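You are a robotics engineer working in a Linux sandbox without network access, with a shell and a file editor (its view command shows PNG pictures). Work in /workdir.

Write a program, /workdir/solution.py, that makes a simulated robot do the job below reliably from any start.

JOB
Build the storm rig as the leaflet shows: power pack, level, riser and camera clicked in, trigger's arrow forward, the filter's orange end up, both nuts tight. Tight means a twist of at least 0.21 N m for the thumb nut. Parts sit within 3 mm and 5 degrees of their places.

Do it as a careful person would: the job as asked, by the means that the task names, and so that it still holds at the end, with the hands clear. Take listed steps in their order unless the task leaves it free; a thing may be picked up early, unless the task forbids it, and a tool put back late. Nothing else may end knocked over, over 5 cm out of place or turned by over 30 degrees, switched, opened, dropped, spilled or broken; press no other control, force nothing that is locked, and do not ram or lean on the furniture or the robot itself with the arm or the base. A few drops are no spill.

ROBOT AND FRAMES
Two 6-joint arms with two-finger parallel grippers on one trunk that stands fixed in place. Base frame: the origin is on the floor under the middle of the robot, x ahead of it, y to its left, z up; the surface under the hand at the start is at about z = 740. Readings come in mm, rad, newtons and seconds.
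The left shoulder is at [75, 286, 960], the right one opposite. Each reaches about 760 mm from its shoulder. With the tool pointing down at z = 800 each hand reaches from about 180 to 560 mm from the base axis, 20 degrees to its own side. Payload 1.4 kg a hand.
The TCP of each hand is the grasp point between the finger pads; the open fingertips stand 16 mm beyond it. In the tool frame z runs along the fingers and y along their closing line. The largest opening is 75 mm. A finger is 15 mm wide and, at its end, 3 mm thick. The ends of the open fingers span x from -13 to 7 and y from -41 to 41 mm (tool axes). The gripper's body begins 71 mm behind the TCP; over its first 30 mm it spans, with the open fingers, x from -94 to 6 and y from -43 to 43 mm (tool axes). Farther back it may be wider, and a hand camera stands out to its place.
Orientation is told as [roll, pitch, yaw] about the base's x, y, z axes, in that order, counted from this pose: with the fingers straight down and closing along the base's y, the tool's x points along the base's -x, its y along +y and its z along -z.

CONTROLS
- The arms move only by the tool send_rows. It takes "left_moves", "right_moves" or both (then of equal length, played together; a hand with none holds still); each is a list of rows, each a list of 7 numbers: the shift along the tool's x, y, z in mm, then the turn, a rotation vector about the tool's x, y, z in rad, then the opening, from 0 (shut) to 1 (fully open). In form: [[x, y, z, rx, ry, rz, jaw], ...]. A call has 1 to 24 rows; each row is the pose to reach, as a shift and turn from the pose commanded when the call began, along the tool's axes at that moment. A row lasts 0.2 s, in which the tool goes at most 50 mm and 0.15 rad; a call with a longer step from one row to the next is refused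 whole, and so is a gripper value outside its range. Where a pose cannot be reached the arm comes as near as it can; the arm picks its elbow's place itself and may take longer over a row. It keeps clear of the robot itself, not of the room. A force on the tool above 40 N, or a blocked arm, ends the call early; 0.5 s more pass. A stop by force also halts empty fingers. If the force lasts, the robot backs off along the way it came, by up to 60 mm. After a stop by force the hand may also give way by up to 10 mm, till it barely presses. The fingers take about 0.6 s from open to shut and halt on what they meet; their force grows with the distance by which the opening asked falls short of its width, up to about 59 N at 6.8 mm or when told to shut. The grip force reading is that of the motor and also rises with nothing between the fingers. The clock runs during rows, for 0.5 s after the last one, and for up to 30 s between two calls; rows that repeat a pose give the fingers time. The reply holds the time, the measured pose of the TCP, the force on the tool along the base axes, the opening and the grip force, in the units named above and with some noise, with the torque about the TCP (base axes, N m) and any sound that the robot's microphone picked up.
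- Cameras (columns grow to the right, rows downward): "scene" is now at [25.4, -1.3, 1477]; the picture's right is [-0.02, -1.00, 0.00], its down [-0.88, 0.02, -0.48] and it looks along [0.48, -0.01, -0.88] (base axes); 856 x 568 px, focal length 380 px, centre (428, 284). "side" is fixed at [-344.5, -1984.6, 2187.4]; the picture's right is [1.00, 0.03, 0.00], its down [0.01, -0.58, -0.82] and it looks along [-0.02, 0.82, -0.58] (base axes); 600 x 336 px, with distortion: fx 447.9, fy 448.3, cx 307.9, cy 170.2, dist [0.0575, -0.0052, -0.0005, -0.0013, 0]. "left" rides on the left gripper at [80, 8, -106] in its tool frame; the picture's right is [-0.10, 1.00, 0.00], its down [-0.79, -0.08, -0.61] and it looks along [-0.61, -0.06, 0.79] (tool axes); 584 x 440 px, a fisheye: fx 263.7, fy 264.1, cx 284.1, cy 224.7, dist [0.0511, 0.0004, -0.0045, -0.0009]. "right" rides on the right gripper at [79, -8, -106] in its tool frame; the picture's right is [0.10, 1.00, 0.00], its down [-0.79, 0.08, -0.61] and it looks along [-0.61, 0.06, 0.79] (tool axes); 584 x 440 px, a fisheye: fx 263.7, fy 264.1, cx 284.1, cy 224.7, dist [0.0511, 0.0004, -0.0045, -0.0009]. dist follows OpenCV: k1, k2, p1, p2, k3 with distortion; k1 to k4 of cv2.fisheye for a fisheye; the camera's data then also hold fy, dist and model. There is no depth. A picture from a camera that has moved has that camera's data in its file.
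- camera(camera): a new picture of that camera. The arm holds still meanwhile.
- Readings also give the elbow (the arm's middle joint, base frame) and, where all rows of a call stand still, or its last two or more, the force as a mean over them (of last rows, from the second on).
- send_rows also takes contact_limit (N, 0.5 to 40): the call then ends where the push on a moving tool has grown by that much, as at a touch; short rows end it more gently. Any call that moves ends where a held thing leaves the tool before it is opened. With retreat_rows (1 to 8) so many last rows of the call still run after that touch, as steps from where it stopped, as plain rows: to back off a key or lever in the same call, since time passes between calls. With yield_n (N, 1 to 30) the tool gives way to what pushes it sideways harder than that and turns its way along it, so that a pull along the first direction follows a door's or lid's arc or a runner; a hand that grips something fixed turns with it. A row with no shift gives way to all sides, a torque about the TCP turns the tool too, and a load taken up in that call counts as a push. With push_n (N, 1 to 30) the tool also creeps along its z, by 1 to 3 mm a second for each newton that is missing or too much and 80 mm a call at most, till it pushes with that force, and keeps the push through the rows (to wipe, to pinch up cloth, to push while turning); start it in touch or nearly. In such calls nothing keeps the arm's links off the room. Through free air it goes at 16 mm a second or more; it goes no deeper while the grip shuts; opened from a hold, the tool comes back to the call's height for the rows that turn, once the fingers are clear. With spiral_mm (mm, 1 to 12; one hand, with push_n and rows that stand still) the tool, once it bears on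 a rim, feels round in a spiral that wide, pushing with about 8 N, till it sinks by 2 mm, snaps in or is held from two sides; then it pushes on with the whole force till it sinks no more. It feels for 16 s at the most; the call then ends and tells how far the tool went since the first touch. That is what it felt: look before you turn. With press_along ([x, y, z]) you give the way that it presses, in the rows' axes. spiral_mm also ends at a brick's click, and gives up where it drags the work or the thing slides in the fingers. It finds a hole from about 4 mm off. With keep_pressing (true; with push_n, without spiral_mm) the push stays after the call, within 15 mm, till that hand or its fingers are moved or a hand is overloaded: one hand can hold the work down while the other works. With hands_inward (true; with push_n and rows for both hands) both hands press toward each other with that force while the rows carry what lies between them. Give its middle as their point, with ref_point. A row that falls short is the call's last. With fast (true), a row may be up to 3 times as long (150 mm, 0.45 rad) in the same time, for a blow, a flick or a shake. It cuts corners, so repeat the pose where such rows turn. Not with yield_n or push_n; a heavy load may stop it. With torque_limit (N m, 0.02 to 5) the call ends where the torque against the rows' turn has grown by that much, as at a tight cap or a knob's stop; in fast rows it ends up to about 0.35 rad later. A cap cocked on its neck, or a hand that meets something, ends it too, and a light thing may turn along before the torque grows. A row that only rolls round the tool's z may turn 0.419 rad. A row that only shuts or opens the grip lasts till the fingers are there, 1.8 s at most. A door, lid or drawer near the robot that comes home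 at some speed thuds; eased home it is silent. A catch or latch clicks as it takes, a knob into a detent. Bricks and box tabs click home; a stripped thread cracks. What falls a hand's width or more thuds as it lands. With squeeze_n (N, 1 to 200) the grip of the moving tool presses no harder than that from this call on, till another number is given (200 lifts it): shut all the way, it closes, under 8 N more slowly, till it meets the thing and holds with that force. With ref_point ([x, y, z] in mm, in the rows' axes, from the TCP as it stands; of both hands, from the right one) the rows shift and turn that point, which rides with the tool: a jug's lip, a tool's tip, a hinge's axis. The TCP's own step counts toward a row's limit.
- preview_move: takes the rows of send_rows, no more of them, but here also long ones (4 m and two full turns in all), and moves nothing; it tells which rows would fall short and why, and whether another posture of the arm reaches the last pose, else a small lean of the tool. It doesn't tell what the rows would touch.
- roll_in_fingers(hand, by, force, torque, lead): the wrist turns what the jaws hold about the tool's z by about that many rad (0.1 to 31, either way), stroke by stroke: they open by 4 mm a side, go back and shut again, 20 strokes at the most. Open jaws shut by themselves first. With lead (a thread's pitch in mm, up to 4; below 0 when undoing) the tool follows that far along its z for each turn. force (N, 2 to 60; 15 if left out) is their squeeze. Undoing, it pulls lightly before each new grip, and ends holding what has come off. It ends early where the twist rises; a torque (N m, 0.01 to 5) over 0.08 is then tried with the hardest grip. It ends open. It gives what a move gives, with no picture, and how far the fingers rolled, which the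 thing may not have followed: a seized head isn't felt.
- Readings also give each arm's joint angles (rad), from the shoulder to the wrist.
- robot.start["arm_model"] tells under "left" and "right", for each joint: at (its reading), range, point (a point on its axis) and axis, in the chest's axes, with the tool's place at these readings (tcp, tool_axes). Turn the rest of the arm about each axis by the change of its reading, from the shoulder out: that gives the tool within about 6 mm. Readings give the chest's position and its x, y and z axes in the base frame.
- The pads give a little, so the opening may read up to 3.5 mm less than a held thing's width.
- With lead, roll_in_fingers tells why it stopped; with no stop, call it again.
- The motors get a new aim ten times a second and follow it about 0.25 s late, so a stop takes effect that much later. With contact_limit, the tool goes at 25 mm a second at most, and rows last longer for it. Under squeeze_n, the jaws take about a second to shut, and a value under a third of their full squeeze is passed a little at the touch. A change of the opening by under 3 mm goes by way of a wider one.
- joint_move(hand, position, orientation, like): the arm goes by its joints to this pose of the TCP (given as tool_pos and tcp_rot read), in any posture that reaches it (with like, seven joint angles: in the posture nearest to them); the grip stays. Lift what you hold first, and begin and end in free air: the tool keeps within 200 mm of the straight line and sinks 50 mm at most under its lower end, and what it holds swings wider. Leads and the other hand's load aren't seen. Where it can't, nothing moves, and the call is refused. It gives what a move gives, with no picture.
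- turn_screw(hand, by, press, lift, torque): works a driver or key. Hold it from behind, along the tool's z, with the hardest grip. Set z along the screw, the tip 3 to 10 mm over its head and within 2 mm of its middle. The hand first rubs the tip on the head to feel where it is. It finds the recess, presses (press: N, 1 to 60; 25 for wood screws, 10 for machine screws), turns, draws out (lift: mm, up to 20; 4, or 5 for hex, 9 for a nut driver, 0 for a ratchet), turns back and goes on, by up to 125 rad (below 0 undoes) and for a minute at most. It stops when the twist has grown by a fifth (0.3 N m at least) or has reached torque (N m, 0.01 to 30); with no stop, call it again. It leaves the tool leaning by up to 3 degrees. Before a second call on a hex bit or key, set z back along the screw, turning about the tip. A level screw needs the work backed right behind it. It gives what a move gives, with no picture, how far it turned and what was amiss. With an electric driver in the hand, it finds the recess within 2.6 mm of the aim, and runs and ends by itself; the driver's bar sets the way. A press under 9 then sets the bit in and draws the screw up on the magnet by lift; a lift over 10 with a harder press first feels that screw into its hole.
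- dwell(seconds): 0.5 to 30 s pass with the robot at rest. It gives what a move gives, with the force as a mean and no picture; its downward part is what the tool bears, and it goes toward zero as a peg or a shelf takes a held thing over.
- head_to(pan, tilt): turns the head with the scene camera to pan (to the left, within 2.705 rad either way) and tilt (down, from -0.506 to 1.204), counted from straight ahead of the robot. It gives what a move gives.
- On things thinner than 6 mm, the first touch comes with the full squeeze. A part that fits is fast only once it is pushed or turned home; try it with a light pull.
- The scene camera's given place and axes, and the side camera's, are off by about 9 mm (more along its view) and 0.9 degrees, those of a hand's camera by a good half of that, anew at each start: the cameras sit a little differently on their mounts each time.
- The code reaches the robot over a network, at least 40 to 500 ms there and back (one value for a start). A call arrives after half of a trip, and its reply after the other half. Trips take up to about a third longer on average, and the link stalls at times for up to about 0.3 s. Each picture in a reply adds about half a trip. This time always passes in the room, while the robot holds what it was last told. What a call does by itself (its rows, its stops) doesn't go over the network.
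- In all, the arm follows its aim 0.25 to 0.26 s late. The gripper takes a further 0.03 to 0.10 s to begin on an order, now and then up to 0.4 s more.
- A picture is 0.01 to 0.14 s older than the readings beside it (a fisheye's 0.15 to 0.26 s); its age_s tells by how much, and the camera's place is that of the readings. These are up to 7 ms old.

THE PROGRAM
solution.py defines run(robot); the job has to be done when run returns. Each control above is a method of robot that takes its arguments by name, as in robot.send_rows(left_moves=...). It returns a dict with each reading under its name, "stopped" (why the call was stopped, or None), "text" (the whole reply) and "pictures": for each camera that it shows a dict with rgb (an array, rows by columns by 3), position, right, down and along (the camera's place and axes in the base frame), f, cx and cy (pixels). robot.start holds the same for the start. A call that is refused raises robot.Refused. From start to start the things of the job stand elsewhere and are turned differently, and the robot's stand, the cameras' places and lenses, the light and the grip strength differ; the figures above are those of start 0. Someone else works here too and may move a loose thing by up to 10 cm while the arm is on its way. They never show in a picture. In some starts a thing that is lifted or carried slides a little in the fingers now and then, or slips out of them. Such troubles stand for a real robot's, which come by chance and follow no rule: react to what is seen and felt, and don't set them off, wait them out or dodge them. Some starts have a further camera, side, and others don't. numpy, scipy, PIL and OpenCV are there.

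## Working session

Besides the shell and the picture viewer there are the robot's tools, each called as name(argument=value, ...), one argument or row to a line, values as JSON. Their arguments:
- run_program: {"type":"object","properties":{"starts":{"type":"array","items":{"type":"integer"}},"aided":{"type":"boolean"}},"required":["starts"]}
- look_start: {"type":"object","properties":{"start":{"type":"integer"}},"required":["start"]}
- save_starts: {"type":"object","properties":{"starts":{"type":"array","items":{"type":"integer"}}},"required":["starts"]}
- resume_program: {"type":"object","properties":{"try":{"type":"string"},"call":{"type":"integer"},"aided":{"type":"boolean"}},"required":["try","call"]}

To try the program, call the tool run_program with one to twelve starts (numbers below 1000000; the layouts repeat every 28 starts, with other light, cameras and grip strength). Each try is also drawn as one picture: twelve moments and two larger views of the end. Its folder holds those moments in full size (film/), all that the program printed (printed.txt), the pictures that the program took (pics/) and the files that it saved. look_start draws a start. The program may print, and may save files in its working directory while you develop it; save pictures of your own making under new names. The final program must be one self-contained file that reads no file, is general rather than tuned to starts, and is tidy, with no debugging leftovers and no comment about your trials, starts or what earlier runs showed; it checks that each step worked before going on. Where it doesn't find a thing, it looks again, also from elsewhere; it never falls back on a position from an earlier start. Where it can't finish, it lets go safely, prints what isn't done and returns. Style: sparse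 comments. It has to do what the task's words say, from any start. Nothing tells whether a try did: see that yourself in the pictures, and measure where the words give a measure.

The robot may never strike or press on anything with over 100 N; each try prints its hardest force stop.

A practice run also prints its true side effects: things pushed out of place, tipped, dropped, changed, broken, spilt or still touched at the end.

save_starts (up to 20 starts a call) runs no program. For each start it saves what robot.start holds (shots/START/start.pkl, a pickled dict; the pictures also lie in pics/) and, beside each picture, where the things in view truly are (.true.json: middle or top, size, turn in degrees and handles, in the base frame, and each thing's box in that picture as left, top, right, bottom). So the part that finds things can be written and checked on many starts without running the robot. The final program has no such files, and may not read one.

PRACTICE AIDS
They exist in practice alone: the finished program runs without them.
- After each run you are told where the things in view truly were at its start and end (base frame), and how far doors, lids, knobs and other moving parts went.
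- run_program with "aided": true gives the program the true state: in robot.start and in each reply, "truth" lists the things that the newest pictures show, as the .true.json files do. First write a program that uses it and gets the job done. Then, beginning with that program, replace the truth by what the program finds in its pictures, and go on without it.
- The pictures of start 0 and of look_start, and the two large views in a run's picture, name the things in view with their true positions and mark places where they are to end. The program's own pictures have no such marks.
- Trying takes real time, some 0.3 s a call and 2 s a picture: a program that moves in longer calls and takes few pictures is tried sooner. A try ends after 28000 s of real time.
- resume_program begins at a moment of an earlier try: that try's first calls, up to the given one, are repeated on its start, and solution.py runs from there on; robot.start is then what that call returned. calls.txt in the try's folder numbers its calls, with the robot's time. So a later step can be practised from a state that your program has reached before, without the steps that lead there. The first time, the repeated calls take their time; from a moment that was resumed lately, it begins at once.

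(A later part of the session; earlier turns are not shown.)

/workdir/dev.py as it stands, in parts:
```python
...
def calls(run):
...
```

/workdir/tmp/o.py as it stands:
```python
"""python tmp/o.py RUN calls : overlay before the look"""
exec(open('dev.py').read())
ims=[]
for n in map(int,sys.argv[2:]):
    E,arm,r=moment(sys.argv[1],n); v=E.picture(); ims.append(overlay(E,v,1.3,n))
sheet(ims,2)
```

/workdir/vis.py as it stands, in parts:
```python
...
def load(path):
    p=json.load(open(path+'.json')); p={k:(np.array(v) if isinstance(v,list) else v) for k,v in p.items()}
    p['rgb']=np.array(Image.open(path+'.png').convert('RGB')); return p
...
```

run_program(
  starts=[162,166,141,150,132,125,142,119,140,127,133,149],
  aided=true,
)

```text
start 162: the program ran to its end; ended at 570 s after 279 calls; force stops 0; side effects: none; picture: runs/038_start162/film.png
truly, at the start (base frame, mm): ground plate middle [427.0, -275.0, 760.0], turned -97.0 degrees; lightning trigger middle [332.0, -648.0, 755.0], turned -120.0 degrees; filter holder middle [544.0, -637.0, 781.0], turned 114.0 degrees; square dark filter middle [414.0, -630.0, 782.0], turned -90.0 degrees; tall graduated filter middle [455.0, -630.0, 795.0], turned -90.0 degrees; round weight middle [506.0, 25.0, 748.0], turned 151.0 degrees; round weight middle [610.0, 186.0, 748.0], turned 135.0 degrees; roof post middle [505.0, 170.0, 847.0], turned -90.0 degrees; roof post middle [505.0, 100.0, 847.0], turned -90.0 degrees; rain roof middle [331.0, 95.0, 752.0], turned -100.0 degrees; camera riser middle [544.0, -494.0, 766.0], turned 161.0 degrees; power pack middle [261.0, -239.0, 760.0], turned -137.0 degrees; bubble level middle [570.0, -326.0, 750.0], turned 149.0 degrees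; silver camera middle [407.0, -507.0, 788.0], turned 15.0 degrees; thumb nut middle [564.0, -92.0, 747.0], turned -103.0 degrees; thumb nut middle [293.0, -155.0, 747.0], turned -102.0 degrees
truly, at the end (base frame, mm): ground plate middle [314.0, -200.0, 760.0], turned -90.0 degrees; lightning trigger middle [332.0, -648.0, 755.0], turned -120.0 degrees; filter holder middle [544.0, -637.0, 781.0], turned 114.0 degrees; square dark filter middle [414.0, -630.0, 782.0], turned -90.0 degrees; tall graduated filter middle [455.0, -630.0, 795.0], turned -90.0 degrees; round weight middle [506.0, 25.0, 748.0], turned 151.0 degrees; round weight middle [610.0, 186.0, 748.0], turned 135.0 degrees; roof post middle [294.0, -297.0, 851.0], turned -90.0 degrees; roof post middle [294.0, -103.0, 851.0], turned 180.0 degrees; rain roof middle [294.0, -201.0, 947.0], turned -90.0 degrees; camera riser middle [544.0, -494.0, 766.0], turned 161.0 degrees; power pack middle [245.0, -517.0, 760.0], turned 90.0 degrees; bubble level middle [570.0, -326.0, 750.0], turned 149.0 degrees; silver camera middle [407.0, -507.0, 788.0], turned 15.0 degrees; thumb nut middle [564.0, -92.0, 747.0], turned -103.0 degrees; thumb nut middle [271.0, -750.0, 747.0], turned -133.0 degrees
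cpu 83 calls 279 ["('END',)"]

start 166: the program ran to its end; ended at 690 s after 286 calls; force stops 0; side effects: none; picture: runs/038_start166/film.png
truly, at the start (base frame, mm): ground plate middle [517.0, -157.0, 760.0], turned -87.0 degrees; lightning trigger middle [377.0, -445.0, 755.0], turned -172.0 degrees; filter holder middle [592.0, -645.0, 781.0], turned -134.0 degrees; square dark filter middle [514.0, -530.0, 782.0], turned -90.0 degrees; tall graduated filter middle [555.0, -530.0, 795.0], turned -90.0 degrees; round weight middle [710.0, 161.0, 748.0], turned 112.0 degrees; round weight middle [443.0, 41.0, 748.0], turned 129.0 degrees; roof post middle [605.0, 270.0, 847.0], turned -90.0 degrees; roof post middle [605.0, 200.0, 847.0], turned -90.0 degrees; rain roof middle [441.0, 216.0, 752.0], turned 28.0 degrees; camera riser middle [737.0, -513.0, 766.0], turned -23.0 degrees; power pack middle [370.0, -327.0, 760.0], turned -76.0 degrees; bubble level middle [340.0, 20.0, 750.0], turned 4.0 degrees; silver camera middle [548.0, -400.0, 788.0], turned -86.0 degrees; thumb nut middle [658.0, -51.0, 747.0], turned 44.0 degrees; thumb nut middle [361.0, -188.0, 747.0], turned 115.0 degrees
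truly, at the end (base frame, mm): ground plate middle [387.0, -147.0, 760.0], turned -89.0 degrees; lightning trigger middle [377.0, -445.0, 755.0], turned -172.0 degrees; filter holder middle [592.0, -645.0, 781.0], turned -134.0 degrees; square dark filter middle [514.0, -530.0, 782.0], turned -90.0 degrees; tall graduated filter middle [555.0, -530.0, 795.0], turned -90.0 degrees; round weight middle [710.0, 161.0, 748.0], turned 112.0 degrees; round weight middle [443.0, 41.0, 748.0], turned 129.0 degrees; roof post middle [365.0, -51.0, 851.0], turned -179.0 degrees; roof post middle [368.0, -245.0, 851.0], turned -179.0 degrees; rain roof middle [367.0, -149.0, 947.0], turned -89.0 degrees; camera riser middle [737.0, -513.0, 766.0], turned -23.0 degrees; power pack middle [370.0, -327.0, 760.0], turned -76.0 degrees; bubble level middle [340.0, 20.0, 750.0], turned 4.0 degrees; silver camera middle [548.0, -400.0, 788.0], turned -86.0 degrees; thumb nut middle [658.0, -51.0, 747.0], turned 44.0 degrees; thumb nut middle [390.0, -646.0, 747.0], turned 170.0 degrees
cpu 99 calls 286 ["('END',)"]

start 141: the program ran to its end; ended at 658 s after 258 calls; force stops 0; side effects: none; picture: runs/038_start141/film.png
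truly, at the start (base frame, mm): ground plate middle [353.0, -58.0, 760.0], turned -91.0 degrees; lightning trigger middle [566.0, -385.0, 755.0], turned 86.0 degrees; filter holder middle [254.0, -511.0, 781.0], turned -28.0 degrees; square dark filter middle [364.0, -480.0, 782.0], turned -90.0 degrees; tall graduated filter middle [405.0, -480.0, 795.0], turned -90.0 degrees; round weight middle [325.0, 385.0, 748.0], turned -135.0 degrees; round weight middle [584.0, 238.0, 748.0], turned -103.0 degrees; roof post middle [455.0, 320.0, 847.0], turned -90.0 degrees; roof post middle [455.0, 250.0, 847.0], turned -90.0 degrees; rain roof middle [295.0, 212.0, 752.0], turned 158.0 degrees; camera riser middle [219.0, -316.0, 766.0], turned 125.0 degrees; power pack middle [489.0, -217.0, 760.0], turned -119.0 degrees; bubble level middle [494.0, -5.0, 750.0], turned -119.0 degrees; silver camera middle [360.0, -301.0, 788.0], turned -91.0 degrees; thumb nut middle [200.0, 56.0, 747.0], turned -87.0 degrees; thumb nut middle [294.0, -447.0, 747.0], turned -77.0 degrees
truly, at the end (base frame, mm): ground plate middle [348.0, -65.0, 760.0], turned -77.0 degrees; lightning trigger middle [566.0, -385.0, 755.0], turned 86.0 degrees; filter holder middle [254.0, -511.0, 781.0], turned -28.0 degrees; square dark filter middle [364.0, -480.0, 782.0], turned -90.0 degrees; tall graduated filter middle [405.0, -480.0, 795.0], turned -90.0 degrees; round weight middle [325.0, 385.0, 748.0], turned -135.0 degrees; round weight middle [584.0, 238.0, 748.0], turned -103.0 degrees; roof post middle [307.0, 25.0, 851.0], turned -167.0 degrees; roof post middle [350.0, -164.0, 851.0], turned -167.0 degrees; rain roof middle [329.0, -70.0, 947.0], turned 103.0 degrees; camera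 riser middle [219.0, -316.0, 766.0], turned 125.0 degrees; power pack middle [489.0, -217.0, 760.0], turned -119.0 degrees; bubble level middle [494.0, -5.0, 750.0], turned -119.0 degrees; silver camera middle [360.0, -301.0, 788.0], turned -91.0 degrees; thumb nut middle [526.0, -518.0, 747.0], turned 156.0 degrees; thumb nut middle [294.0, -447.0, 747.0], turned -77.0 degrees
cpu 90 calls 258 ["('END',)"]

start 150: the program ran to its end; ended at 663 s after 296 calls; force stops 0; side effects: none; picture: runs/038_start150/film.png
truly, at the start (base frame, mm): ground plate middle [450.0, -172.0, 760.0], turned -90.0 degrees; lightning trigger middle [637.0, -494.0, 755.0], turned -112.0 degrees; filter holder middle [591.0, -399.0, 781.0], turned -132.0 degrees; square dark filter middle [464.0, -530.0, 782.0], turned -90.0 degrees; tall graduated filter middle [505.0, -530.0, 795.0], turned -90.0 degrees; round weight middle [614.0, -18.0, 748.0], turned -15.0 degrees; round weight middle [626.0, -125.0, 748.0], turned 110.0 degrees; roof post middle [555.0, 270.0, 847.0], turned -90.0 degrees; roof post middle [555.0, 200.0, 847.0], turned -90.0 degrees; rain roof middle [416.0, 103.0, 752.0], turned -88.0 degrees; camera riser middle [318.0, -539.0, 766.0], turned 9.0 degrees; power pack middle [599.0, -220.0, 760.0], turned -104.0 degrees; bubble level middle [258.0, -9.0, 750.0], turned 87.0 degrees; silver camera middle [372.0, -394.0, 788.0], turned 128.0 degrees; thumb nut middle [311.0, -212.0, 747.0], turned -13.0 degrees; thumb nut middle [283.0, -145.0, 747.0], turned -145.0 degrees
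truly, at the end (base frame, mm): ground plate middle [346.0, -198.0, 760.0], turned -90.0 degrees; lightning trigger middle [637.0, -494.0, 755.0], turned -112.0 degrees; filter holder middle [591.0, -399.0, 781.0], turned -132.0 degrees; square dark filter middle [464.0, -530.0, 782.0], turned -90.0 degrees; tall graduated filter middle [505.0, -530.0, 795.0], turned -90.0 degrees; round weight middle [614.0, -18.0, 748.0], turned -15.0 degrees; round weight middle [626.0, -125.0, 748.0], turned 110.0 degrees; roof post middle [327.0, -295.0, 851.0], turned -180.0 degrees; roof post middle [326.0, -102.0, 851.0], turned -180.0 degrees; rain roof middle [328.0, -199.0, 947.0], turned -90.0 degrees; camera riser middle [318.0, -539.0, 766.0], turned 9.0 degrees; power pack middle [599.0, -220.0, 760.0], turned -104.0 degrees; bubble level middle [258.0, -9.0, 750.0], turned 87.0 degrees; silver camera middle [372.0, -394.0, 788.0], turned 128.0 degrees; thumb nut middle [337.0, -672.0, 747.0], turned -162.0 degrees; thumb nut middle [349.0, 364.0, 747.0], turned 99.0 degrees
cpu 108 calls 296 ["('END',)"]

start 132: the program ran to its end; ended at 602 s after 279 calls; force stops 0; side effects: none; picture: runs/038_start132/film.png
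truly, at the start (base frame, mm): ground plate middle [405.0, 0.0, 760.0], turned -90.0 degrees; lightning trigger middle [624.0, -148.0, 755.0], turned 80.0 degrees; filter holder middle [387.0, -513.0, 781.0], turned 41.0 degrees; square dark filter middle [414.0, -380.0, 782.0], turned -90.0 degrees; tall graduated filter middle [455.0, -380.0, 795.0], turned -90.0 degrees; round weight middle [719.0, 203.0, 748.0], turned -7.0 degrees; round weight middle [559.0, 110.0, 748.0], turned 173.0 degrees; roof post middle [505.0, 420.0, 847.0], turned -90.0 degrees; roof post middle [505.0, 350.0, 847.0], turned -90.0 degrees; rain roof middle [339.0, 290.0, 752.0], turned -106.0 degrees; camera riser middle [413.0, -225.0, 766.0], turned 133.0 degrees; power pack middle [564.0, -29.0, 760.0], turned 48.0 degrees; bubble level middle [256.0, -158.0, 750.0], turned 36.0 degrees; silver camera middle [559.0, -271.0, 788.0], turned 169.0 degrees; thumb nut middle [272.0, 85.0, 747.0], turned 84.0 degrees; thumb nut middle [242.0, -33.0, 747.0], turned 38.0 degrees
truly, at the end (base frame, mm): ground plate middle [404.0, 5.0, 760.0], turned -90.0 degrees; lightning trigger middle [624.0, -148.0, 755.0], turned 80.0 degrees; filter holder middle [387.0, -513.0, 781.0], turned 41.0 degrees; square dark filter middle [414.0, -380.0, 782.0], turned -90.0 degrees; tall graduated filter middle [455.0, -380.0, 795.0], turned -90.0 degrees; round weight middle [719.0, 203.0, 748.0], turned -7.0 degrees; round weight middle [559.0, 110.0, 748.0], turned 173.0 degrees; roof post middle [384.0, 102.0, 851.0], turned -90.0 degrees; roof post middle [383.0, -92.0, 851.0], turned 180.0 degrees; rain roof middle [384.0, 6.0, 947.0], turned 90.0 degrees; camera riser middle [413.0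, -225.0, 766.0], turned 133.0 degrees; power pack middle [564.0, -29.0, 760.0], turned 48.0 degrees; bubble level middle [256.0, -158.0, 750.0], turned 36.0 degrees; silver camera middle [559.0, -271.0, 788.0], turned 169.0 degrees; thumb nut middle [362.0, 505.0, 747.0], turned -146.0 degrees; thumb nut middle [299.0, -377.0, 747.0], turned -147.0 degrees
cpu 79 calls 279 ["('END',)"]

start 125: the program ran to its end; ended at 575 s after 269 calls; force stops 0; side effects: none; picture: runs/038_start125/film.png
truly, at the start (base frame, mm): ground plate middle [451.0, -112.0, 760.0], turned -91.0 degrees; lightning trigger middle [365.0, -369.0, 755.0], turned -58.0 degrees; filter holder middle [389.0, -455.0, 781.0], turned -139.0 degrees; square dark filter middle [464.0, -480.0, 782.0], turned -90.0 degrees; tall graduated filter middle [505.0, -480.0, 795.0], turned -90.0 degrees; round weight middle [407.0, 414.0, 748.0], turned 121.0 degrees; round weight middle [624.0, -47.0, 748.0], turned -72.0 degrees; roof post middle [555.0, 320.0, 847.0], turned -90.0 degrees; roof post middle [555.0, 250.0, 847.0], turned -90.0 degrees; rain roof middle [377.0, 155.0, 752.0], turned -10.0 degrees; camera riser middle [307.0, -270.0, 766.0], turned -114.0 degrees; power pack middle [625.0, -363.0, 760.0], turned -27.0 degrees; bubble level middle [348.0, -531.0, 750.0], turned -22.0 degrees; silver camera middle [482.0, -331.0, 788.0], turned -102.0 degrees; thumb nut middle [325.0, -95.0, 747.0], turned 170.0 degrees; thumb nut middle [281.0, -394.0, 747.0], turned -18.0 degrees
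truly, at the end (base frame, mm): ground plate middle [344.0, -39.0, 760.0], turned -91.0 degrees; lightning trigger middle [365.0, -369.0, 755.0], turned -58.0 degrees; filter holder middle [389.0, -455.0, 781.0], turned -139.0 degrees; square dark filter middle [464.0, -480.0, 782.0], turned -90.0 degrees; tall graduated filter middle [505.0, -480.0, 795.0], turned -90.0 degrees; round weight middle [407.0, 414.0, 748.0], turned 121.0 degrees; round weight middle [624.0, -47.0, 748.0], turned -72.0 degrees; roof post middle [326.0, 59.0, 851.0], turned 179.0 degrees; roof post middle [322.0, -135.0, 851.0], turned 179.0 degrees; rain roof middle [324.0, -38.0, 947.0], turned -91.0 degrees; camera riser middle [307.0, -270.0, 766.0], turned -114.0 degrees; power pack middle [625.0, -363.0, 760.0], turned -27.0 degrees; bubble level middle [348.0, -531.0, 750.0], turned -22.0 degrees; silver camera middle [482.0, -331.0, 788.0], turned -102.0 degrees; thumb nut middle [514.0, 429.0, 747.0], turned 56.0 degrees; thumb nut middle [281.0, -394.0, 747.0], turned -18.0 degrees
cpu 84 calls 269 ["('END',)"]

start 142: the program ran to its end; ended at 530 s after 269 calls; force stops 0; side effects: none; picture: runs/038_start142/film.png
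truly, at the start (base frame, mm): ground plate middle [451.0, -120.0, 760.0], turned -92.0 degrees; lightning trigger middle [565.0, -499.0, 755.0], turned -53.0 degrees; filter holder middle [300.0, -514.0, 781.0], turned -95.0 degrees; square dark filter middle [464.0, -480.0, 782.0], turned -90.0 degrees; tall graduated filter middle [505.0, -480.0, 795.0], turned -90.0 degrees; round weight middle [623.0, 326.0, 748.0], turned -108.0 degrees; round weight middle [578.0, 85.0, 748.0], turned -102.0 degrees; roof post middle [555.0, 320.0, 847.0], turned -90.0 degrees; roof post middle [555.0, 250.0, 847.0], turned -90.0 degrees; rain roof middle [404.0, 210.0, 752.0], turned -60.0 degrees; camera riser middle [386.0, -382.0, 766.0], turned -161.0 degrees; power pack middle [644.0, -53.0, 760.0], turned 130.0 degrees; bubble level middle [316.0, -249.0, 750.0], turned -36.0 degrees; silver camera middle [603.0, -373.0, 788.0], turned -179.0 degrees; thumb nut middle [297.0, -189.0, 747.0], turned -122.0 degrees; thumb nut middle [251.0, -43.0, 747.0], turned -95.0 degrees
truly, at the end (base frame, mm): ground plate middle [370.0, -76.0, 760.0], turned -75.0 degrees; lightning trigger middle [565.0, -499.0, 755.0], turned -53.0 degrees; filter holder middle [300.0, -514.0, 781.0], turned -95.0 degrees; square dark filter middle [464.0, -480.0, 782.0], turned -90.0 degrees; tall graduated filter middle [505.0, -480.0, 795.0], turned -90.0 degrees; round weight middle [623.0, 326.0, 748.0], turned -108.0 degrees; round weight middle [578.0, 85.0, 748.0], turned -102.0 degrees; roof post middle [377.0, -175.0, 851.0], turned -165.0 degrees; roof post middle [325.0, 12.0, 851.0], turned -165.0 degrees; rain roof middle [351.0, -82.0, 947.0], turned -75.0 degrees; camera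 riser middle [386.0, -382.0, 766.0], turned -161.0 degrees; power pack middle [644.0, -53.0, 760.0], turned 130.0 degrees; bubble level middle [316.0, -249.0, 750.0], turned -36.0 degrees; silver camera middle [603.0, -373.0, 788.0], turned -179.0 degrees; thumb nut middle [301.0, -639.0, 747.0], turned 135.0 degrees; thumb nut middle [391.0, -615.0, 747.0], turned -137.0 degrees
cpu 74 calls 269 ["('END',)"]

start 119: the program ran to its end; ended at 533 s after 255 calls; force stops 0; side effects: none; picture: runs/038_start119/film.png
truly, at the start (base frame, mm): ground plate middle [456.0, -106.0, 760.0], turned -90.0 degrees; lightning trigger middle [423.0, -471.0, 755.0], turned 146.0 degrees; filter holder middle [352.0, -522.0, 781.0], turned 89.0 degrees; square dark filter middle [514.0, -480.0, 782.0], turned -90.0 degrees; tall graduated filter middle [555.0, -480.0, 795.0], turned -90.0 degrees; round weight middle [619.0, 13.0, 748.0], turned -158.0 degrees; round weight middle [521.0, 352.0, 748.0], turned -175.0 degrees; roof post middle [605.0, 320.0, 847.0], turned -90.0 degrees; roof post middle [605.0, 250.0, 847.0], turned -90.0 degrees; rain roof middle [441.0, 174.0, 752.0], turned 103.0 degrees; camera riser middle [418.0, -309.0, 766.0], turned -50.0 degrees; power pack middle [668.0, -203.0, 760.0], turned 51.0 degrees; bubble level middle [504.0, -283.0, 750.0], turned 36.0 degrees; silver camera middle [645.0, -434.0, 788.0], turned 105.0 degrees; thumb nut middle [625.0, -123.0, 747.0], turned 12.0 degrees; thumb nut middle [313.0, -213.0, 747.0], turned 112.0 degrees
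truly, at the end (base frame, mm): ground plate middle [412.0, -122.0, 760.0], turned -75.0 degrees; lightning trigger middle [423.0, -471.0, 755.0], turned 146.0 degrees; filter holder middle [352.0, -522.0, 781.0], turned 89.0 degrees; square dark filter middle [514.0, -480.0, 782.0], turned -90.0 degrees; tall graduated filter middle [555.0, -480.0, 795.0], turned -90.0 degrees; round weight middle [619.0, 13.0, 748.0], turned -158.0 degrees; round weight middle [521.0, 352.0, 748.0], turned -175.0 degrees; roof post middle [368.0, -32.0, 851.0], turned -165.0 degrees; roof post middle [417.0, -220.0, 851.0], turned -165.0 degrees; rain roof middle [393.0, -127.0, 947.0], turned 105.0 degrees; camera riser middle [418.0, -309.0, 766.0], turned -50.0 degrees; power pack middle [668.0, -203.0, 760.0], turned 51.0 degrees; bubble level middle [504.0, -283.0, 750.0], turned 36.0 degrees; silver camera middle [645.0, -434.0, 788.0], turned 105.0 degrees; thumb nut middle [625.0, -123.0, 747.0], turned 12.0 degrees; thumb nut middle [466.0, -623.0, 747.0], turned -43.0 degrees
cpu 68 calls 255 ["('END',)"]

start 140: the program ran to its end; ended at 541 s after 236 calls; force stops 0; side effects: none; picture: runs/038_start140/film.png
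truly, at the start (base frame, mm): ground plate middle [381.0, -42.0, 760.0], turned -95.0 degrees; lightning trigger middle [240.0, -184.0, 755.0], turned 68.0 degrees; filter holder middle [346.0, -419.0, 781.0], turned -78.0 degrees; square dark filter middle [414.0, -430.0, 782.0], turned -90.0 degrees; tall graduated filter middle [455.0, -430.0, 795.0], turned -90.0 degrees; round weight middle [693.0, 200.0, 748.0], turned -71.0 degrees; round weight middle [562.0, -13.0, 748.0], turned 179.0 degrees; roof post middle [505.0, 370.0, 847.0], turned -90.0 degrees; roof post middle [505.0, 300.0, 847.0], turned -90.0 degrees; rain roof middle [352.0, 261.0, 752.0], turned -88.0 degrees; camera riser middle [569.0, -380.0, 766.0], turned 99.0 degrees; power pack middle [575.0, -196.0, 760.0], turned -81.0 degrees; bubble level middle [235.0, -101.0, 750.0], turned -37.0 degrees; silver camera middle [446.0, -267.0, 788.0], turned 100.0 degrees; thumb nut middle [501.0, 212.0, 747.0], turned 5.0 degrees; thumb nut middle [238.0, 5.0, 747.0], turned -110.0 degrees
truly, at the end (base frame, mm): ground plate middle [376.0, -44.0, 760.0], turned -75.0 degrees; lightning trigger middle [240.0, -184.0, 755.0], turned 68.0 degrees; filter holder middle [346.0, -419.0, 781.0], turned -78.0 degrees; square dark filter middle [414.0, -430.0, 782.0], turned -90.0 degrees; tall graduated filter middle [455.0, -430.0, 795.0], turned -90.0 degrees; round weight middle [693.0, 200.0, 748.0], turned -71.0 degrees; round weight middle [562.0, -13.0, 748.0], turned 179.0 degrees; roof post middle [383.0, -143.0, 851.0], turned -165.0 degrees; roof post middle [331.0, 44.0, 851.0], turned -165.0 degrees; rain roof middle [358.0, -50.0, 947.0], turned -74.0 degrees; camera riser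 middle [569.0, -380.0, 766.0], turned 99.0 degrees; power pack middle [575.0, -196.0, 760.0], turned -81.0 degrees; bubble level middle [235.0, -101.0, 750.0], turned -37.0 degrees; silver camera middle [446.0, -267.0, 788.0], turned 100.0 degrees; thumb nut middle [501.0, 212.0, 747.0], turned 5.0 degrees; thumb nut middle [356.0, 477.0, 747.0], turned -16.0 degrees
cpu 72 calls 236 ["('END',)"]

start 127: the program ran to its end; ended at 563 s after 280 calls; force stops 0; side effects: none; picture: runs/038_start127/film.png
truly, at the start (base frame, mm): ground plate middle [455.0, -100.0, 760.0], turned -90.0 degrees; lightning trigger middle [308.0, -349.0, 755.0], turned -61.0 degrees; filter holder middle [569.0, -434.0, 781.0], turned -40.0 degrees; square dark filter middle [464.0, -480.0, 782.0], turned -90.0 degrees; tall graduated filter middle [505.0, -480.0, 795.0], turned -90.0 degrees; round weight middle [561.0, 421.0, 748.0], turned 33.0 degrees; round weight middle [630.0, -148.0, 748.0], turned 116.0 degrees; roof post middle [555.0, 320.0, 847.0], turned -90.0 degrees; roof post middle [555.0, 250.0, 847.0], turned -90.0 degrees; rain roof middle [420.0, 197.0, 752.0], turned 106.0 degrees; camera riser middle [389.0, -529.0, 766.0], turned -146.0 degrees; power pack middle [627.0, 43.0, 760.0], turned -164.0 degrees; bubble level middle [308.0, -113.0, 750.0], turned 72.0 degrees; silver camera middle [418.0, -356.0, 788.0], turned 96.0 degrees; thumb nut middle [305.0, -270.0, 747.0], turned 97.0 degrees; thumb nut middle [307.0, 11.0, 747.0], turned -53.0 degrees
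truly, at the end (base frame, mm): ground plate middle [342.0, -116.0, 760.0], turned -89.0 degrees; lightning trigger middle [308.0, -349.0, 755.0], turned -61.0 degrees; filter holder middle [569.0, -434.0, 781.0], turned -40.0 degrees; square dark filter middle [464.0, -480.0, 782.0], turned -90.0 degrees; tall graduated filter middle [505.0, -480.0, 795.0], turned -90.0 degrees; round weight middle [561.0, 421.0, 748.0], turned 33.0 degrees; round weight middle [630.0, -148.0, 748.0], turned 116.0 degrees; roof post middle [323.0, -214.0, 851.0], turned -179.0 degrees; roof post middle [320.0, -19.0, 851.0], turned -179.0 degrees; rain roof middle [322.0, -117.0, 947.0], turned 92.0 degrees; camera riser middle [389.0, -529.0, 766.0], turned -146.0 degrees; power pack middle [627.0, 43.0, 760.0], turned -164.0 degrees; bubble level middle [312.0, -641.0, 750.0], turned 114.0 degrees; silver camera middle [477.0, -318.0, 788.0], turned 95.0 degrees; thumb nut middle [516.0, -90.0, 747.0], turned -56.0 degrees; thumb nut middle [379.0, 413.0, 747.0], turned -141.0 degrees
cpu 75 calls 280 ["('END',)"]

start 133: the program ran to its end; ended at 612 s after 272 calls; force stops 0; side effects: none; picture: runs/038_start133/film.png
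truly, at the start (base frame, mm): ground plate middle [359.0, -130.0, 760.0], turned -92.0 degrees; lightning trigger middle [201.0, -315.0, 755.0], turned -31.0 degrees; filter holder middle [241.0, -569.0, 781.0], turned -96.0 degrees; square dark filter middle [364.0, -530.0, 782.0], turned -90.0 degrees; tall graduated filter middle [405.0, -530.0, 795.0], turned -90.0 degrees; round weight middle [644.0, 190.0, 748.0], turned -95.0 degrees; round weight middle [475.0, 55.0, 748.0], turned -105.0 degrees; roof post middle [455.0, 270.0, 847.0], turned -90.0 degrees; roof post middle [455.0, 200.0, 847.0], turned -90.0 degrees; rain roof middle [299.0, 221.0, 752.0], turned -107.0 degrees; camera riser middle [333.0, -334.0, 766.0], turned 180.0 degrees; power pack middle [513.0, -67.0, 760.0], turned 143.0 degrees; bubble level middle [261.0, -339.0, 750.0], turned 91.0 degrees; silver camera middle [492.0, -378.0, 788.0], turned 156.0 degrees; thumb nut middle [236.0, 13.0, 747.0], turned -68.0 degrees; thumb nut middle [226.0, -170.0, 747.0], turned 111.0 degrees
truly, at the end (base frame, mm): ground plate middle [377.0, -64.0, 760.0], turned -75.0 degrees; lightning trigger middle [201.0, -315.0, 755.0], turned -31.0 degrees; filter holder middle [241.0, -569.0, 781.0], turned -96.0 degrees; square dark filter middle [364.0, -530.0, 782.0], turned -90.0 degrees; tall graduated filter middle [405.0, -530.0, 795.0], turned -90.0 degrees; round weight middle [644.0, 190.0, 748.0], turned -95.0 degrees; round weight middle [475.0, 55.0, 748.0], turned -105.0 degrees; roof post middle [332.0, 24.0, 851.0], turned -165.0 degrees; roof post middle [382.0, -163.0, 851.0], turned -165.0 degrees; rain roof middle [358.0, -68.0, 947.0], turned -75.0 degrees; camera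 riser middle [333.0, -334.0, 766.0], turned 180.0 degrees; power pack middle [513.0, -67.0, 760.0], turned 143.0 degrees; bubble level middle [261.0, -339.0, 750.0], turned 91.0 degrees; silver camera middle [492.0, -378.0, 788.0], turned 156.0 degrees; thumb nut middle [457.0, 381.0, 747.0], turned 7.0 degrees; thumb nut middle [561.0, 340.0, 747.0], turned -179.0 degrees
cpu 86 calls 272 ["('END',)"]

start 149: the program ran to its end; ended at 571 s after 240 calls; force stops 0; side effects: none; picture: runs/038_start149/film.png
truly, at the start (base frame, mm): ground plate middle [394.0, -48.0, 760.0], turned -87.0 degrees; lightning trigger middle [290.0, -456.0, 755.0], turned 101.0 degrees; filter holder middle [395.0, -249.0, 781.0], turned -62.0 degrees; square dark filter middle [414.0, -430.0, 782.0], turned -90.0 degrees; tall graduated filter middle [455.0, -430.0, 795.0], turned -90.0 degrees; round weight middle [550.0, 181.0, 748.0], turned -66.0 degrees; round weight middle [576.0, 73.0, 748.0], turned 86.0 degrees; roof post middle [505.0, 370.0, 847.0], turned -90.0 degrees; roof post middle [505.0, 300.0, 847.0], turned -90.0 degrees; rain roof middle [344.0, 285.0, 752.0], turned -71.0 degrees; camera riser middle [305.0, -271.0, 766.0], turned -102.0 degrees; power pack middle [563.0, -9.0, 760.0], turned 36.0 degrees; bubble level middle [244.0, -90.0, 750.0], turned 90.0 degrees; silver camera middle [510.0, -285.0, 788.0], turned 103.0 degrees; thumb nut middle [585.0, -89.0, 747.0], turned 78.0 degrees; thumb nut middle [235.0, -14.0, 747.0], turned 97.0 degrees
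truly, at the end (base frame, mm): ground plate middle [371.0, -21.0, 760.0], turned -88.0 degrees; lightning trigger middle [290.0, -456.0, 755.0], turned 101.0 degrees; filter holder middle [395.0, -249.0, 781.0], turned -62.0 degrees; square dark filter middle [414.0, -430.0, 782.0], turned -90.0 degrees; tall graduated filter middle [455.0, -430.0, 795.0], turned -90.0 degrees; round weight middle [550.0, 181.0, 748.0], turned -66.0 degrees; round weight middle [576.0, 73.0, 748.0], turned 86.0 degrees; roof post middle [354.0, -118.0, 851.0], turned -178.0 degrees; roof post middle [348.0, 76.0, 851.0], turned -88.0 degrees; rain roof middle [351.0, -21.0, 947.0], turned -88.0 degrees; camera riser middle [305.0, -271.0, 766.0], turned -102.0 degrees; power pack middle [563.0, -9.0, 760.0], turned 36.0 degrees; bubble level middle [244.0, -90.0, 750.0], turned 90.0 degrees; silver camera middle [510.0, -285.0, 788.0], turned 103.0 degrees; thumb nut middle [585.0, -89.0, 747.0], turned 78.0 degrees; thumb nut middle [272.0, 482.0, 747.0], turned 130.0 degrees
cpu 75 calls 240 ["('END',)"]
```

```bash
cd /workdir && cat > tmp/roofs2.py <<'EOF'
import pickle,glob,sys,numpy as np
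for d in sorted(sum((glob.glob(f'runs/{p}_start*') for p in sys.argv[1:]),[])):
    log=pickle.load(open(d+'/calls.pkl','rb')); out=[];step=None; fmax=0
    for l in log:
        if l[0]=='note':
            t=l[2]
            if t[0]=='mark':
                step=t[1]
                if step==12: out.append('\n   M')
            if step==12:
                if t[0]=='TRIAL': out.append(f'\n   T{t[1]} {t[4][0]}')
                if t[0]=='WIT': out.append('W(%.1f>%.1f d%.1f,%.1f,%.1f)'%(t[1],t[2],*t[3]))
                if t[0] in('lowered','seen','wiggle'): out.append(t[0][0:2]+'(%.0f %.0f %.0f)'%tuple(t[1]))
                if t[0]=='PRINT': out.append('!'+t[1][9:40])
                if t[0]=='TRUTH' and t[1]=='wit':
                    T={x[0]:x for x in t[2:]}
                    if len(T)==2: out.append('true%.1f'%((T['roof'][2]-T['late'][2]+90)%180-90))
        elif step==12 and l[1].get('push_n')==3:
            r=l[2]; a='left' if 'left_moves' in l[1] else 'right'
            if r.get('stopped'): out.append('STOP '+r['stopped'][:40])
    print(d[5:],' '.join(out))
EOF
python tmp/roofs2.py 038
```

```text
038_start119 
   M 
   T0 l W(-0.9>-0.5 d1.0,-0.2,-1.3) true-1.0 lo(-2 -2 9) wi(3 2 1) se(4 2 0) 
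   T1 l W(0.8>1.2 d1.7,-0.3,-0.3) true1.0 lo(1 0 19) wi(5 2 15) wi(3 1 12) wi(0 -0 10) wi(-2 -0 10) se(-2 -0 10) 
   T2 l lo(6 1 16) wi(5 2 12) wi(3 1 11) wi(-1 -0 10) wi(-5 1 4) se(-4 -0 1) 
   T3 l lo(1 1 19) wi(6 2 14) wi(3 1 13) wi(-4 -2 1) se(-3 -1 0) 
   T4 l lo(3 1 20) wi(5 3 19) wi(3 0 19) wi(1 2 18) wi(-1 1 14) se(-0 1 14) 
   M W(0.5>0.6 d1.3,-0.8,-0.4) true0.0 lo(1 0 20) wi(1 -0 1) se(1 1 0)
038_start125 
   M 
   T0 l W(-0.9>-1.1 d-0.4,0.0,-0.1) true-1.0 lo(0 1 -0) se(-0 2 -0) 
   T1 l W(1.1>1.3 d-1.6,-0.0,0.2) true1.0 lo(-0 -1 18) wi(-1 1 17) wi(2 0 16) wi(0 0 11) wi(-4 0 10) se(-4 0 10) 
   T2 l lo(-1 -0 18) wi(-4 -1 11) wi(-0 1 9) wi(2 1 9) wi(2 -1 9) se(3 -1 9) 
   T3 l lo(-0 -0 18) wi(-1 2 17) wi(-1 0 13) wi(0 1 9) wi(2 0 3) se(6 1 1) 
   T4 l lo(1 1 18) wi(1 2 18) wi(0 -0 18) wi(0 -0 18) wi(2 2 16) se(2 2 16) 
   M W(0.2>0.3 d-1.1,-0.6,1.0) true0.0 lo(-1 1 -0) se(-0 1 -0)
038_start127 
   M 
   T0 l W(0.2>0.2 d0.4,0.6,-0.9) true0.0 lo(0 -0 0) se(-0 -0 -1) 
   T1 l W(1.1>1.2 d-0.7,0.2,0.3) true1.0 lo(2 -0 17) wi(6 1 13) wi(1 1 9) wi(-1 -0 9) wi(-2 -0 9) se(-1 -0 9) 
   T2 l lo(5 1 14) wi(4 2 13) wi(1 1 10) wi(-1 -0 9) wi(-4 1 4) se(-4 0 1) 
   T3 l lo(-2 -0 18) wi(1 2 18) wi(1 -0 2) se(-1 -0 -1) 
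   T4 l lo(-1 1 18) wi(3 3 18) wi(1 0 17) wi(1 0 17) wi(2 2 17) se(2 2 17) 
   M W(0.4>0.4 d0.3,0.4,0.2) true1.0 lo(-0 -1 5) wi(2 1 -0) se(1 1 -1)
038_start132 
   M 
   T0 l W(-0.5>-0.5 d2.0,0.5,-0.4) true-1.0 lo(1 0 0) se(2 1 -1) 
   T1 l W(1.0>1.3 d-0.4,-0.3,0.7) true1.0 lo(0 2 18) wi(1 1 18) wi(-3 0 14) wi(-1 -0 10) wi(1 -1 8) se(1 -1 8) 
   T2 l lo(5 -0 14) wi(4 2 12) wi(0 1 10) wi(-1 0 8) wi(-3 -0 8) se(-2 -1 8) 
   T3 l lo(1 -1 18) wi(7 2 13) wi(-3 -0 1) se(-1 0 -1) 
   T4 l lo(0 1 18) wi(1 1 18) wi(0 0 18) wi(-1 0 18) wi(-1 0 19) se(-1 0 19) 
   M W(0.2>0.2 d1.7,-0.2,0.5) true0.0 lo(0 -1 -0) se(1 -0 -1)
038_start133 
   M 
   T0 l W(-0.5>-0.4 d-0.7,0.3,-0.4) true-1.0 lo(0 -0 0) se(-0 -0 -1) 
   T1 l W(1.1>1.2 d-0.0,0.3,0.1) true1.0 lo(-0 -1 19) wi(4 2 17) wi(2 1 15) wi(-0 -1 12) wi(-4 -0 10) se(-4 -0 10) 
   T2 l lo(-0 1 19) wi(-0 -0 19) wi(-0 0 18) wi(-1 0 17) wi(-0 1 12) se(-0 1 12) 
   T3 l lo(-1 -0 19) wi(0 0 19) wi(1 0 19) wi(-1 -1 1) se(-2 -2 -0) 
   T4 l lo(-0 -0 19) wi(0 1 18) wi(-0 1 18) wi(2 1 18) wi(1 0 13) se(1 0 13) 
   M W(0.4>0.4 d0.3,-0.6,-0.5) true0.0 lo(-1 -0 1) se(-2 -0 -1)
038_start140 
   M 
   T0 l W(-0.0>0.0 d0.2,-0.1,-1.0) true0.0 lo(0 0 1) se(0 -0 -0) 
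   T1 l W(0.8>1.0 d0.8,-0.7,3.8) true1.0 lo(-1 0 19) wi(1 1 19) wi(-2 0 12) wi(1 -0 10) wi(3 1 6) se(3 1 6) 
   T2 l lo(-1 -1 19) wi(1 1 19) wi(-2 1 13) wi(1 1 10) wi(4 1 9) se(4 1 9) 
   T3 l lo(-2 -2 18) wi(2 -0 0) se(3 -0 -0) 
   T4 l lo(-0 -0 18) wi(2 0 18) wi(1 0 18) wi(1 1 18) wi(-1 -0 18) se(-1 -0 18) 
   M W(0.3>0.5 d1.1,-1.0,0.2) true1.0 lo(2 -0 1) se(3 0 -2)
038_start141 
   M 
   T0 l W(0.2>0.3 d0.2,0.0,-1.0) true0.0 lo(-1 -0 -0) se(-1 -0 -1) 
   T1 l W(1.2>1.3 d0.2,0.2,0.0) true1.0 lo(2 -0 17) wi(6 2 14) wi(2 1 12) wi(-1 0 9) wi(-4 -1 9) se(-4 -1 9) 
   T2 l lo(-1 0 18) wi(-0 1 18) wi(-3 -0 15) wi(-0 0 11) wi(1 -0 9) se(1 -0 9) 
   T3 l lo(1 -0 18) wi(2 2 16) wi(1 0 14) wi(-4 -1 2) se(-4 -0 -1) 
   T4 l lo(-1 -1 18) wi(1 1 18) wi(0 1 18) wi(0 -0 18) wi(0 -0 18) se(0 -0 18) 
   M W(0.1>0.2 d-0.7,-0.8,0.0) true0.0 lo(-1 -1 10) wi(-0 0 -0) se(0 0 -1)
038_start142 
   M 
   T0 l W(-0.4>-0.6 d0.2,-0.8,-1.1) true0.0 lo(0 -0 1) se(2 1 1) 
   T1 l W(1.1>1.1 d0.1,0.0,-0.2) true2.0 lo(4 0 16) wi(3 2 14) wi(1 1 11) wi(-5 -1 2) se(-2 0 1) 
   T2 l lo(-1 0 19) wi(2 2 19) wi(1 1 19) wi(1 -1 17) wi(-3 -1 3) se(-2 -1 1) 
   T3 l lo(-0 1 19) wi(3 1 19) wi(-1 0 2) se(0 -1 1) 
   T4 l lo(-0 -0 19) wi(2 1 19) wi(1 1 19) wi(1 0 19) wi(1 -1 19) se(0 -1 19) 
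   M W(0.3>0.4 d-1.1,-0.4,-0.7) true1.0 lo(1 0 1) se(2 1 1)
038_start149 
   M 
   T0 l W(0.0>0.1 d-0.7,-0.3,-0.6) true0.0 lo(0 0 -1) se(0 0 -1) 
   T1 l W(0.9>0.9 d-0.6,-0.1,0.7) true1.0 lo(0 -0 17) wi(6 3 14) wi(3 1 12) wi(1 0 10) wi(-2 0 8) se(-2 0 8) 
   T2 l lo(-0 1 17) wi(0 2 17) wi(4 0 14) wi(1 0 13) wi(-1 -0 9) se(-1 -0 9) 
   T3 l lo(-1 0 18) wi(1 1 18) wi(0 1 18) wi(5 1 15) wi(-3 -1 2) se(-2 -1 0) 
   T4 l lo(0 1 18) wi(1 2 18) wi(2 1 16) wi(1 1 14) wi(-1 0 11) se(-1 0 11) 
   M W(-0.1>0.3 d-0.3,-0.2,-0.7) true0.0 lo(0 0 -0) se(1 1 -0)
038_start150 
   M 
   T0 l W(-1.0>-0.6 d-0.6,-0.6,-1.0) true0.0 lo(1 -0 0) se(2 0 -1) 
   T1 l W(1.2>1.9 d0.7,1.1,1.0) true2.0 lo(-0 -0 19) wi(5 3 18) wi(3 1 17) wi(-5 -1 11) wi(2 -0 5) se(5 -1 1) 
   T2 l lo(7 1 20) wi(6 2 17) wi(-4 1 9) wi(2 1 8) wi(2 0 8) se(2 0 8) 
   T3 l lo(3 1 17) wi(5 2 14) wi(2 2 14) wi(1 0 14) wi(-0 -0 14) se(-0 -0 14) 
   T4 l lo(-1 1 17) wi(4 2 17) wi(1 -1 17) wi(-7 -1 13) wi(-3 -1 10) se(-3 -1 11) 
   M W(0.2>0.1 d3.4,-0.2,-0.3) true0.0 lo(-1 1 2) se(1 4 -2)
038_start162 
   M 
   T0 l W(-0.6>-1.0 d4.5,-1.7,-3.0) true0.0 lo(6 1 16) wi(6 3 13) wi(3 1 11) wi(-4 -2 2) se(-2 0 -0) 
   T1 l W(0.8>1.9 d-4.0,1.2,-0.1) true2.0 lo(0 0 21) wi(5 1 17) wi(3 1 15) wi(-1 -1 11) wi(-3 -1 11) se(-2 -1 11) 
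   T2 l lo(-1 0 19) wi(2 1 11) wi(4 1 10) wi(2 0 10) wi(1 -0 5) se(1 -0 5) 
   T3 l lo(2 -0 22) wi(5 2 19) wi(2 1 19) wi(-6 -1 11) wi(-2 -1 5) se(-2 -1 5) 
   T4 l lo(2 0 18) wi(5 1 18) wi(3 1 18) wi(-5 -1 11) wi(-0 -0 8) se(-0 -0 8) 
   M W(0.0>0.5 d0.1,-1.5,0.0) true1.0 lo(5 2 15) wi(5 2 11) wi(-3 -1 0) se(-1 1 -1)
038_start166 
   M 
   T0 l W(-0.3>-0.2 d-1.2,-1.0,-1.0) true0.0 lo(-2 -2 10) wi(3 1 0) se(5 0 1) 
   T1 l W(1.1>1.7 d-0.2,0.9,-1.5) true2.0 lo(1 0 21) wi(4 2 17) wi(1 1 15) wi(-2 -0 11) wi(-3 -0 11) se(-3 -0 11) 
   T2 l lo(-3 -1 17) wi(-0 1 10) wi(2 1 10) wi(1 -0 9) wi(1 1 9) se(1 1 9) 
   T3 l lo(-1 -0 21) wi(2 2 18) wi(1 1 18) wi(1 1 18) wi(1 -1 18) se(1 -1 19) 
   T4 l lo(4 1 19) wi(3 2 18) wi(2 0 18) wi(1 0 18) wi(1 -0 18) se(1 -0 18) 
   M W(0.5>1.4 d-2.7,-0.5,-1.9) true2.0 lo(-3 -2 10) wi(3 1 1) se(4 1 -0)
```

```bash
cd /workdir; python tmp/sd.py '037_*' 1 | cut -c1-420
```

```text
== 037_start140 aside-nutX levelr0[1] aside-nut aside-camer packr30[9] >0 126!power pack slipped out of fingers. packr25[5] >0 packr0[0] weighl38[3] weighl44[4] riserr20[8] >0 riserr0[1] camerr0[0] 314!no lightning trigger is in sight. triggr12[1] >0 triggr20[0] holder0[2] darkr10[2] gradr20[1] postl30[1] postl20[0] 496witness(-0,0,1,-0,1,1) roofl20[0] nutl0[2] >0 548!thumb nut slipped out of fingers. nutl0[3] >0 nut
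== 037_start141 aside-nutX levelr0[1] aside-nut packr10[2] weighl0[1] weighl30[2] riserr12[2] camerr0[0] triggr44[2] >0 triggr10[0] holder12[2] darkr10[2] gradr10[1] postl30[1] postl20[0] roofl0[0] >0 roofl20[0] nutr0[1] nutl0[1] 769!The storm rig is built.
== 037_start142 aside-nut levelr10[3] packl50[5] >0 packr0[0] weighl20[2] drag-weigh weighl50[11] >0 199!there is no room to set round weight down. >90 weighl42[9] >0 weighr20[2] riserr0[1] camerr20[1] triggr20[2] holder0[1] darkr2[2] gradr10[1] postl60[7] postl20[0] 478witness(-1,0,-1,-0,0,0) roofl38[1] nutl0[1] >0 nutr0[1] 673!there is no way to bring a thumb nut to its plac nutr15[14] 679!thumb nut does not stand 
== 037_start143 aside-roof aside-nut levelr12[1] packr20[9] >0 packr10[0] weighl0[1] drag-weigh weighl44[11] 222!left hand met something on its way. weighl44[6] 234!left hand met something on its way. weighl44[9] 247!left hand met something on its way. drag-weigh weighl38[9] riserr0[1] camerr10[1] triggr32[12] 360!lightning trigger does not stand as expected. 363!there is no way to bring a lightning trigger to  370!S
== 037_start144 aside-nut levell20[2] 74!bubble level does not stand as expected. levelr12[4] packr30[1] weighl30[2] weighl38[2] riserr12[3] camerr0[1] triggr10[1] holder10[1] darkr10[2] gradr10[1] postl30[0] postl20[0] roofl20[0] nutl20[7] >0 nutr0[1] nutr30[8] >0 nutl0[1] 768!The storm rig is built.
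== 037_start145 aside-nut levelr0[1] packr0[0] weighr38[2] weighl30[2] >0 weighr0[1] 188!round weight slipped out of fingers. weighl10[2] >0 weighr0[1] riserr0[1] camerr0[0] triggr0[4] holder0[1] darkr10[2] gradr20[1] postr44[2] postl30[1] roofr20[1] nutr0[1] 862!The storm rig is built.
== 037_start149 aside-nut levelr0[1] packr38[1] >0 packr0[0] weighl10[2] weighl44[4] riserr10[1] camerr0[1] triggr0[0] >0 triggr10[0] 272!lightning trigger slipped out of fingers. triggr15[12] >0 triggr10[0] holder10[2] darkr10[2] gradr10[1] postl30[0] postl20[0] 463witness(-0,0,-1,-0,-0,0) roofl30[0] nutr0[1] nutr48[14] >0 nutl0[2] 816!The storm rig is built.
== 037_start150 aside-roofX 26!rain roof cannot be shifted. aside-nut levelr0[1] packr38[2] >0 packr10[0] weighr30[2] weighr38[2] riserr0[1] 207!camera riser slipped out of fingers. riserr24[17] 223PASSl >0 riserl30[2] camerr0[1] triggr38[1] holder25[4] 334!filter holder does not stand as expected. holder25[7] 340!filter holder does not stand as expected. holder25[10] 346!filter holder does not stand as expected. hol
== 037_start162 aside-roofX 27!rain roof cannot be shifted. aside-nut aside-pack levelr30[2] packr0[0] weighl0[1] weighl44[3] riserr20[1] camerr10[0] triggr10[0] holder38[3] darkr20[2] gradr29[2] postl60[7] postl20[0] 399witness(-1,0,-2,-1,-0,-3) roofl38[1] 470!rain roof is not in its seat. nutr0[2] 594!right hand met something on its way. 643!Stopped: too many setbacks. 645!Not done: thumb nut, thumb nut.
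== 037_start163 aside-nut levelr0[1] packr0[0] weighl30[2] weighr30[2] riserr0[2] camerr0[0] triggr30[1] holder12[2] darkr10[2] gradr20[1] postl30[1] postl20[0] 389witness(-1,0,-4,-1,0,-3) roofl20[0] nutr0[2] >0 nutl0[1] 743!The storm rig is built.
== 037_start164 aside-nut levelr0[1] packr53[12] >0 packl30[1] weighr44[3] 139!round weight does not stand as expected. weighr38[4] weighl48[11] >0 weighr0[1] riserr0[1] >0 riserr0[1] camerr20[1] >0 camerr0[1] triggr10[0] holder10[1] darkr10[2] gradr10[1] postl30[0] roofl30[0] nutr0[1] nutl0[2] 774!The storm rig is built.
== 037_start166 aside-nut levelr0[1] packr0[0] weighl0[1] drag-weigh 221!left arm fell short of its way. weighl51[12] 228!round weight does not stand as expected. weighl44[6] aside-camer riserr60[12] >0 riserl20[1] camerr20[1] >0 camerr0[1] triggr10[0] holder51[11] >0 holder0[1] darkr20[2] gradr30[2] postl50[6] postl30[1] roofl38[1] 619!rain roof is not in its seat. 642!rain roof is not home. roofr31[1] 648!rain roof
```

```bash
cd /workdir && python show.py 037_start150 1 325 400 | cut -c1-200 | head -50; python tmp/o.py 037_start150 334 340 346 352 >/dev/null 2>&1; echo done
```

```text
== 037_start150
326 look plat0.86/1 roof0.85/0 hold0.85/0 came0.86/1
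326 held trig0.68/0
326 seen [0. -0.8 0.5]
329 look plat0.85/1 roof0.88/1 trig0.89/3
329 left [-0.1 0.3 -0.3] None True
329 step 7 filter holder right 25.0 4.3 False
332 look plat0.66/5 !hold0.43/2 FOUND hold 1mm 1deg
334 look plat0.63/0 !hold0.43/2
334 trace 
334 PRINT Setback: the filter holder does not stand as expected.
336 survey plat0.81/1 roof0.99/3 leaf0.90/12 nut0.91/3 nut0.91/0 hold0.89/2
336 step 7 filter holder right 25.0 7.4 False
338 look plat0.65/1 hold0.54/3 stan0.56/2
340 look plat0.61/1 !hold0.45/2
340 trace 
340 PRINT Setback: the filter holder does not stand as expected.
342 survey plat0.81/1 roof0.99/2 leaf0.90/12 nut0.91/3 nut0.91/0 hold0.88/1
342 step 7 filter holder right 25.0 10.4 False
344 look plat0.65/1 hold0.55/3 stan0.58/2
346 look plat0.63/1 !hold0.38/1
346 trace 
346 PRINT Setback: the filter holder does not stand as expected.
348 survey plat0.81/1 roof0.97/2 leaf0.89/12 nut0.91/3 nut0.91/0
351 look stan0.78/2 filt0.91/2
351 guesses [590.4 -405.1 779.6] [(0.82, [590.0, -405.0, 782.0], 0), (0.82, [590.0, -405.0, 782.0], 0), (0.62, [589.0, -405.0, 782.0], 180)]
354 look hold0.66/0 stan0.60/1 filt0.55/1 filt0.58/4
356 look hold0.82/3 stan0.76/1 filt0.73/1 filt0.69/0
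356 decide filter holder [(0.78, 0), (0.73, 0), (0.73, 0), (0.78, 0), (0.53, 180), (0.58, 180), (0.73, 0), (0.74, 0), (0.78, 0), (0.51, 178), (0.56, 180), (0.73, 0), (0.52, 180), (0.58, 180), (0.42, 1
356 step 7 filter holder right 25.0 13.8 False
358 look plat0.65/3 hold0.47/0 stan0.59/4
360 look plat0.62/1 !hold0.39/2
369 look plat0.78/1 roof0.97/7 came0.78/1
369 held hold0.48/15
373 look plat0.80/1 roof0.98/4 came0.83/2
373 held hold0.48/4
375 look plat0.80/4 roof0.98/1 came0.80/2
375 held hold0.48/2
375 aimed [0.4 1.1 77.6]
377 r 15 {'contact_limit': 6} [270.7 -198.2 932.5] F [-2. -0. -3.] w 7.6 stopped in row 15 (right hand): touch
377 lowered [-5.9 1.5 39.2]
379 look plat0.77/0 roof0.98/4 came0.81/0
379 held hold0.44/1
379 seen [-6.4 1.8 35.2]
382 look plat0.79/1 roof0.96/6 came0.81/1
382 held hold0.45/1
385 look plat0.80/3 roof0.97/1 came0.81/1
385 held hold0.47/2
387 look plat0.80/1 roof0.96/3 came0.84/1
387 held hold0.37/2
done
```

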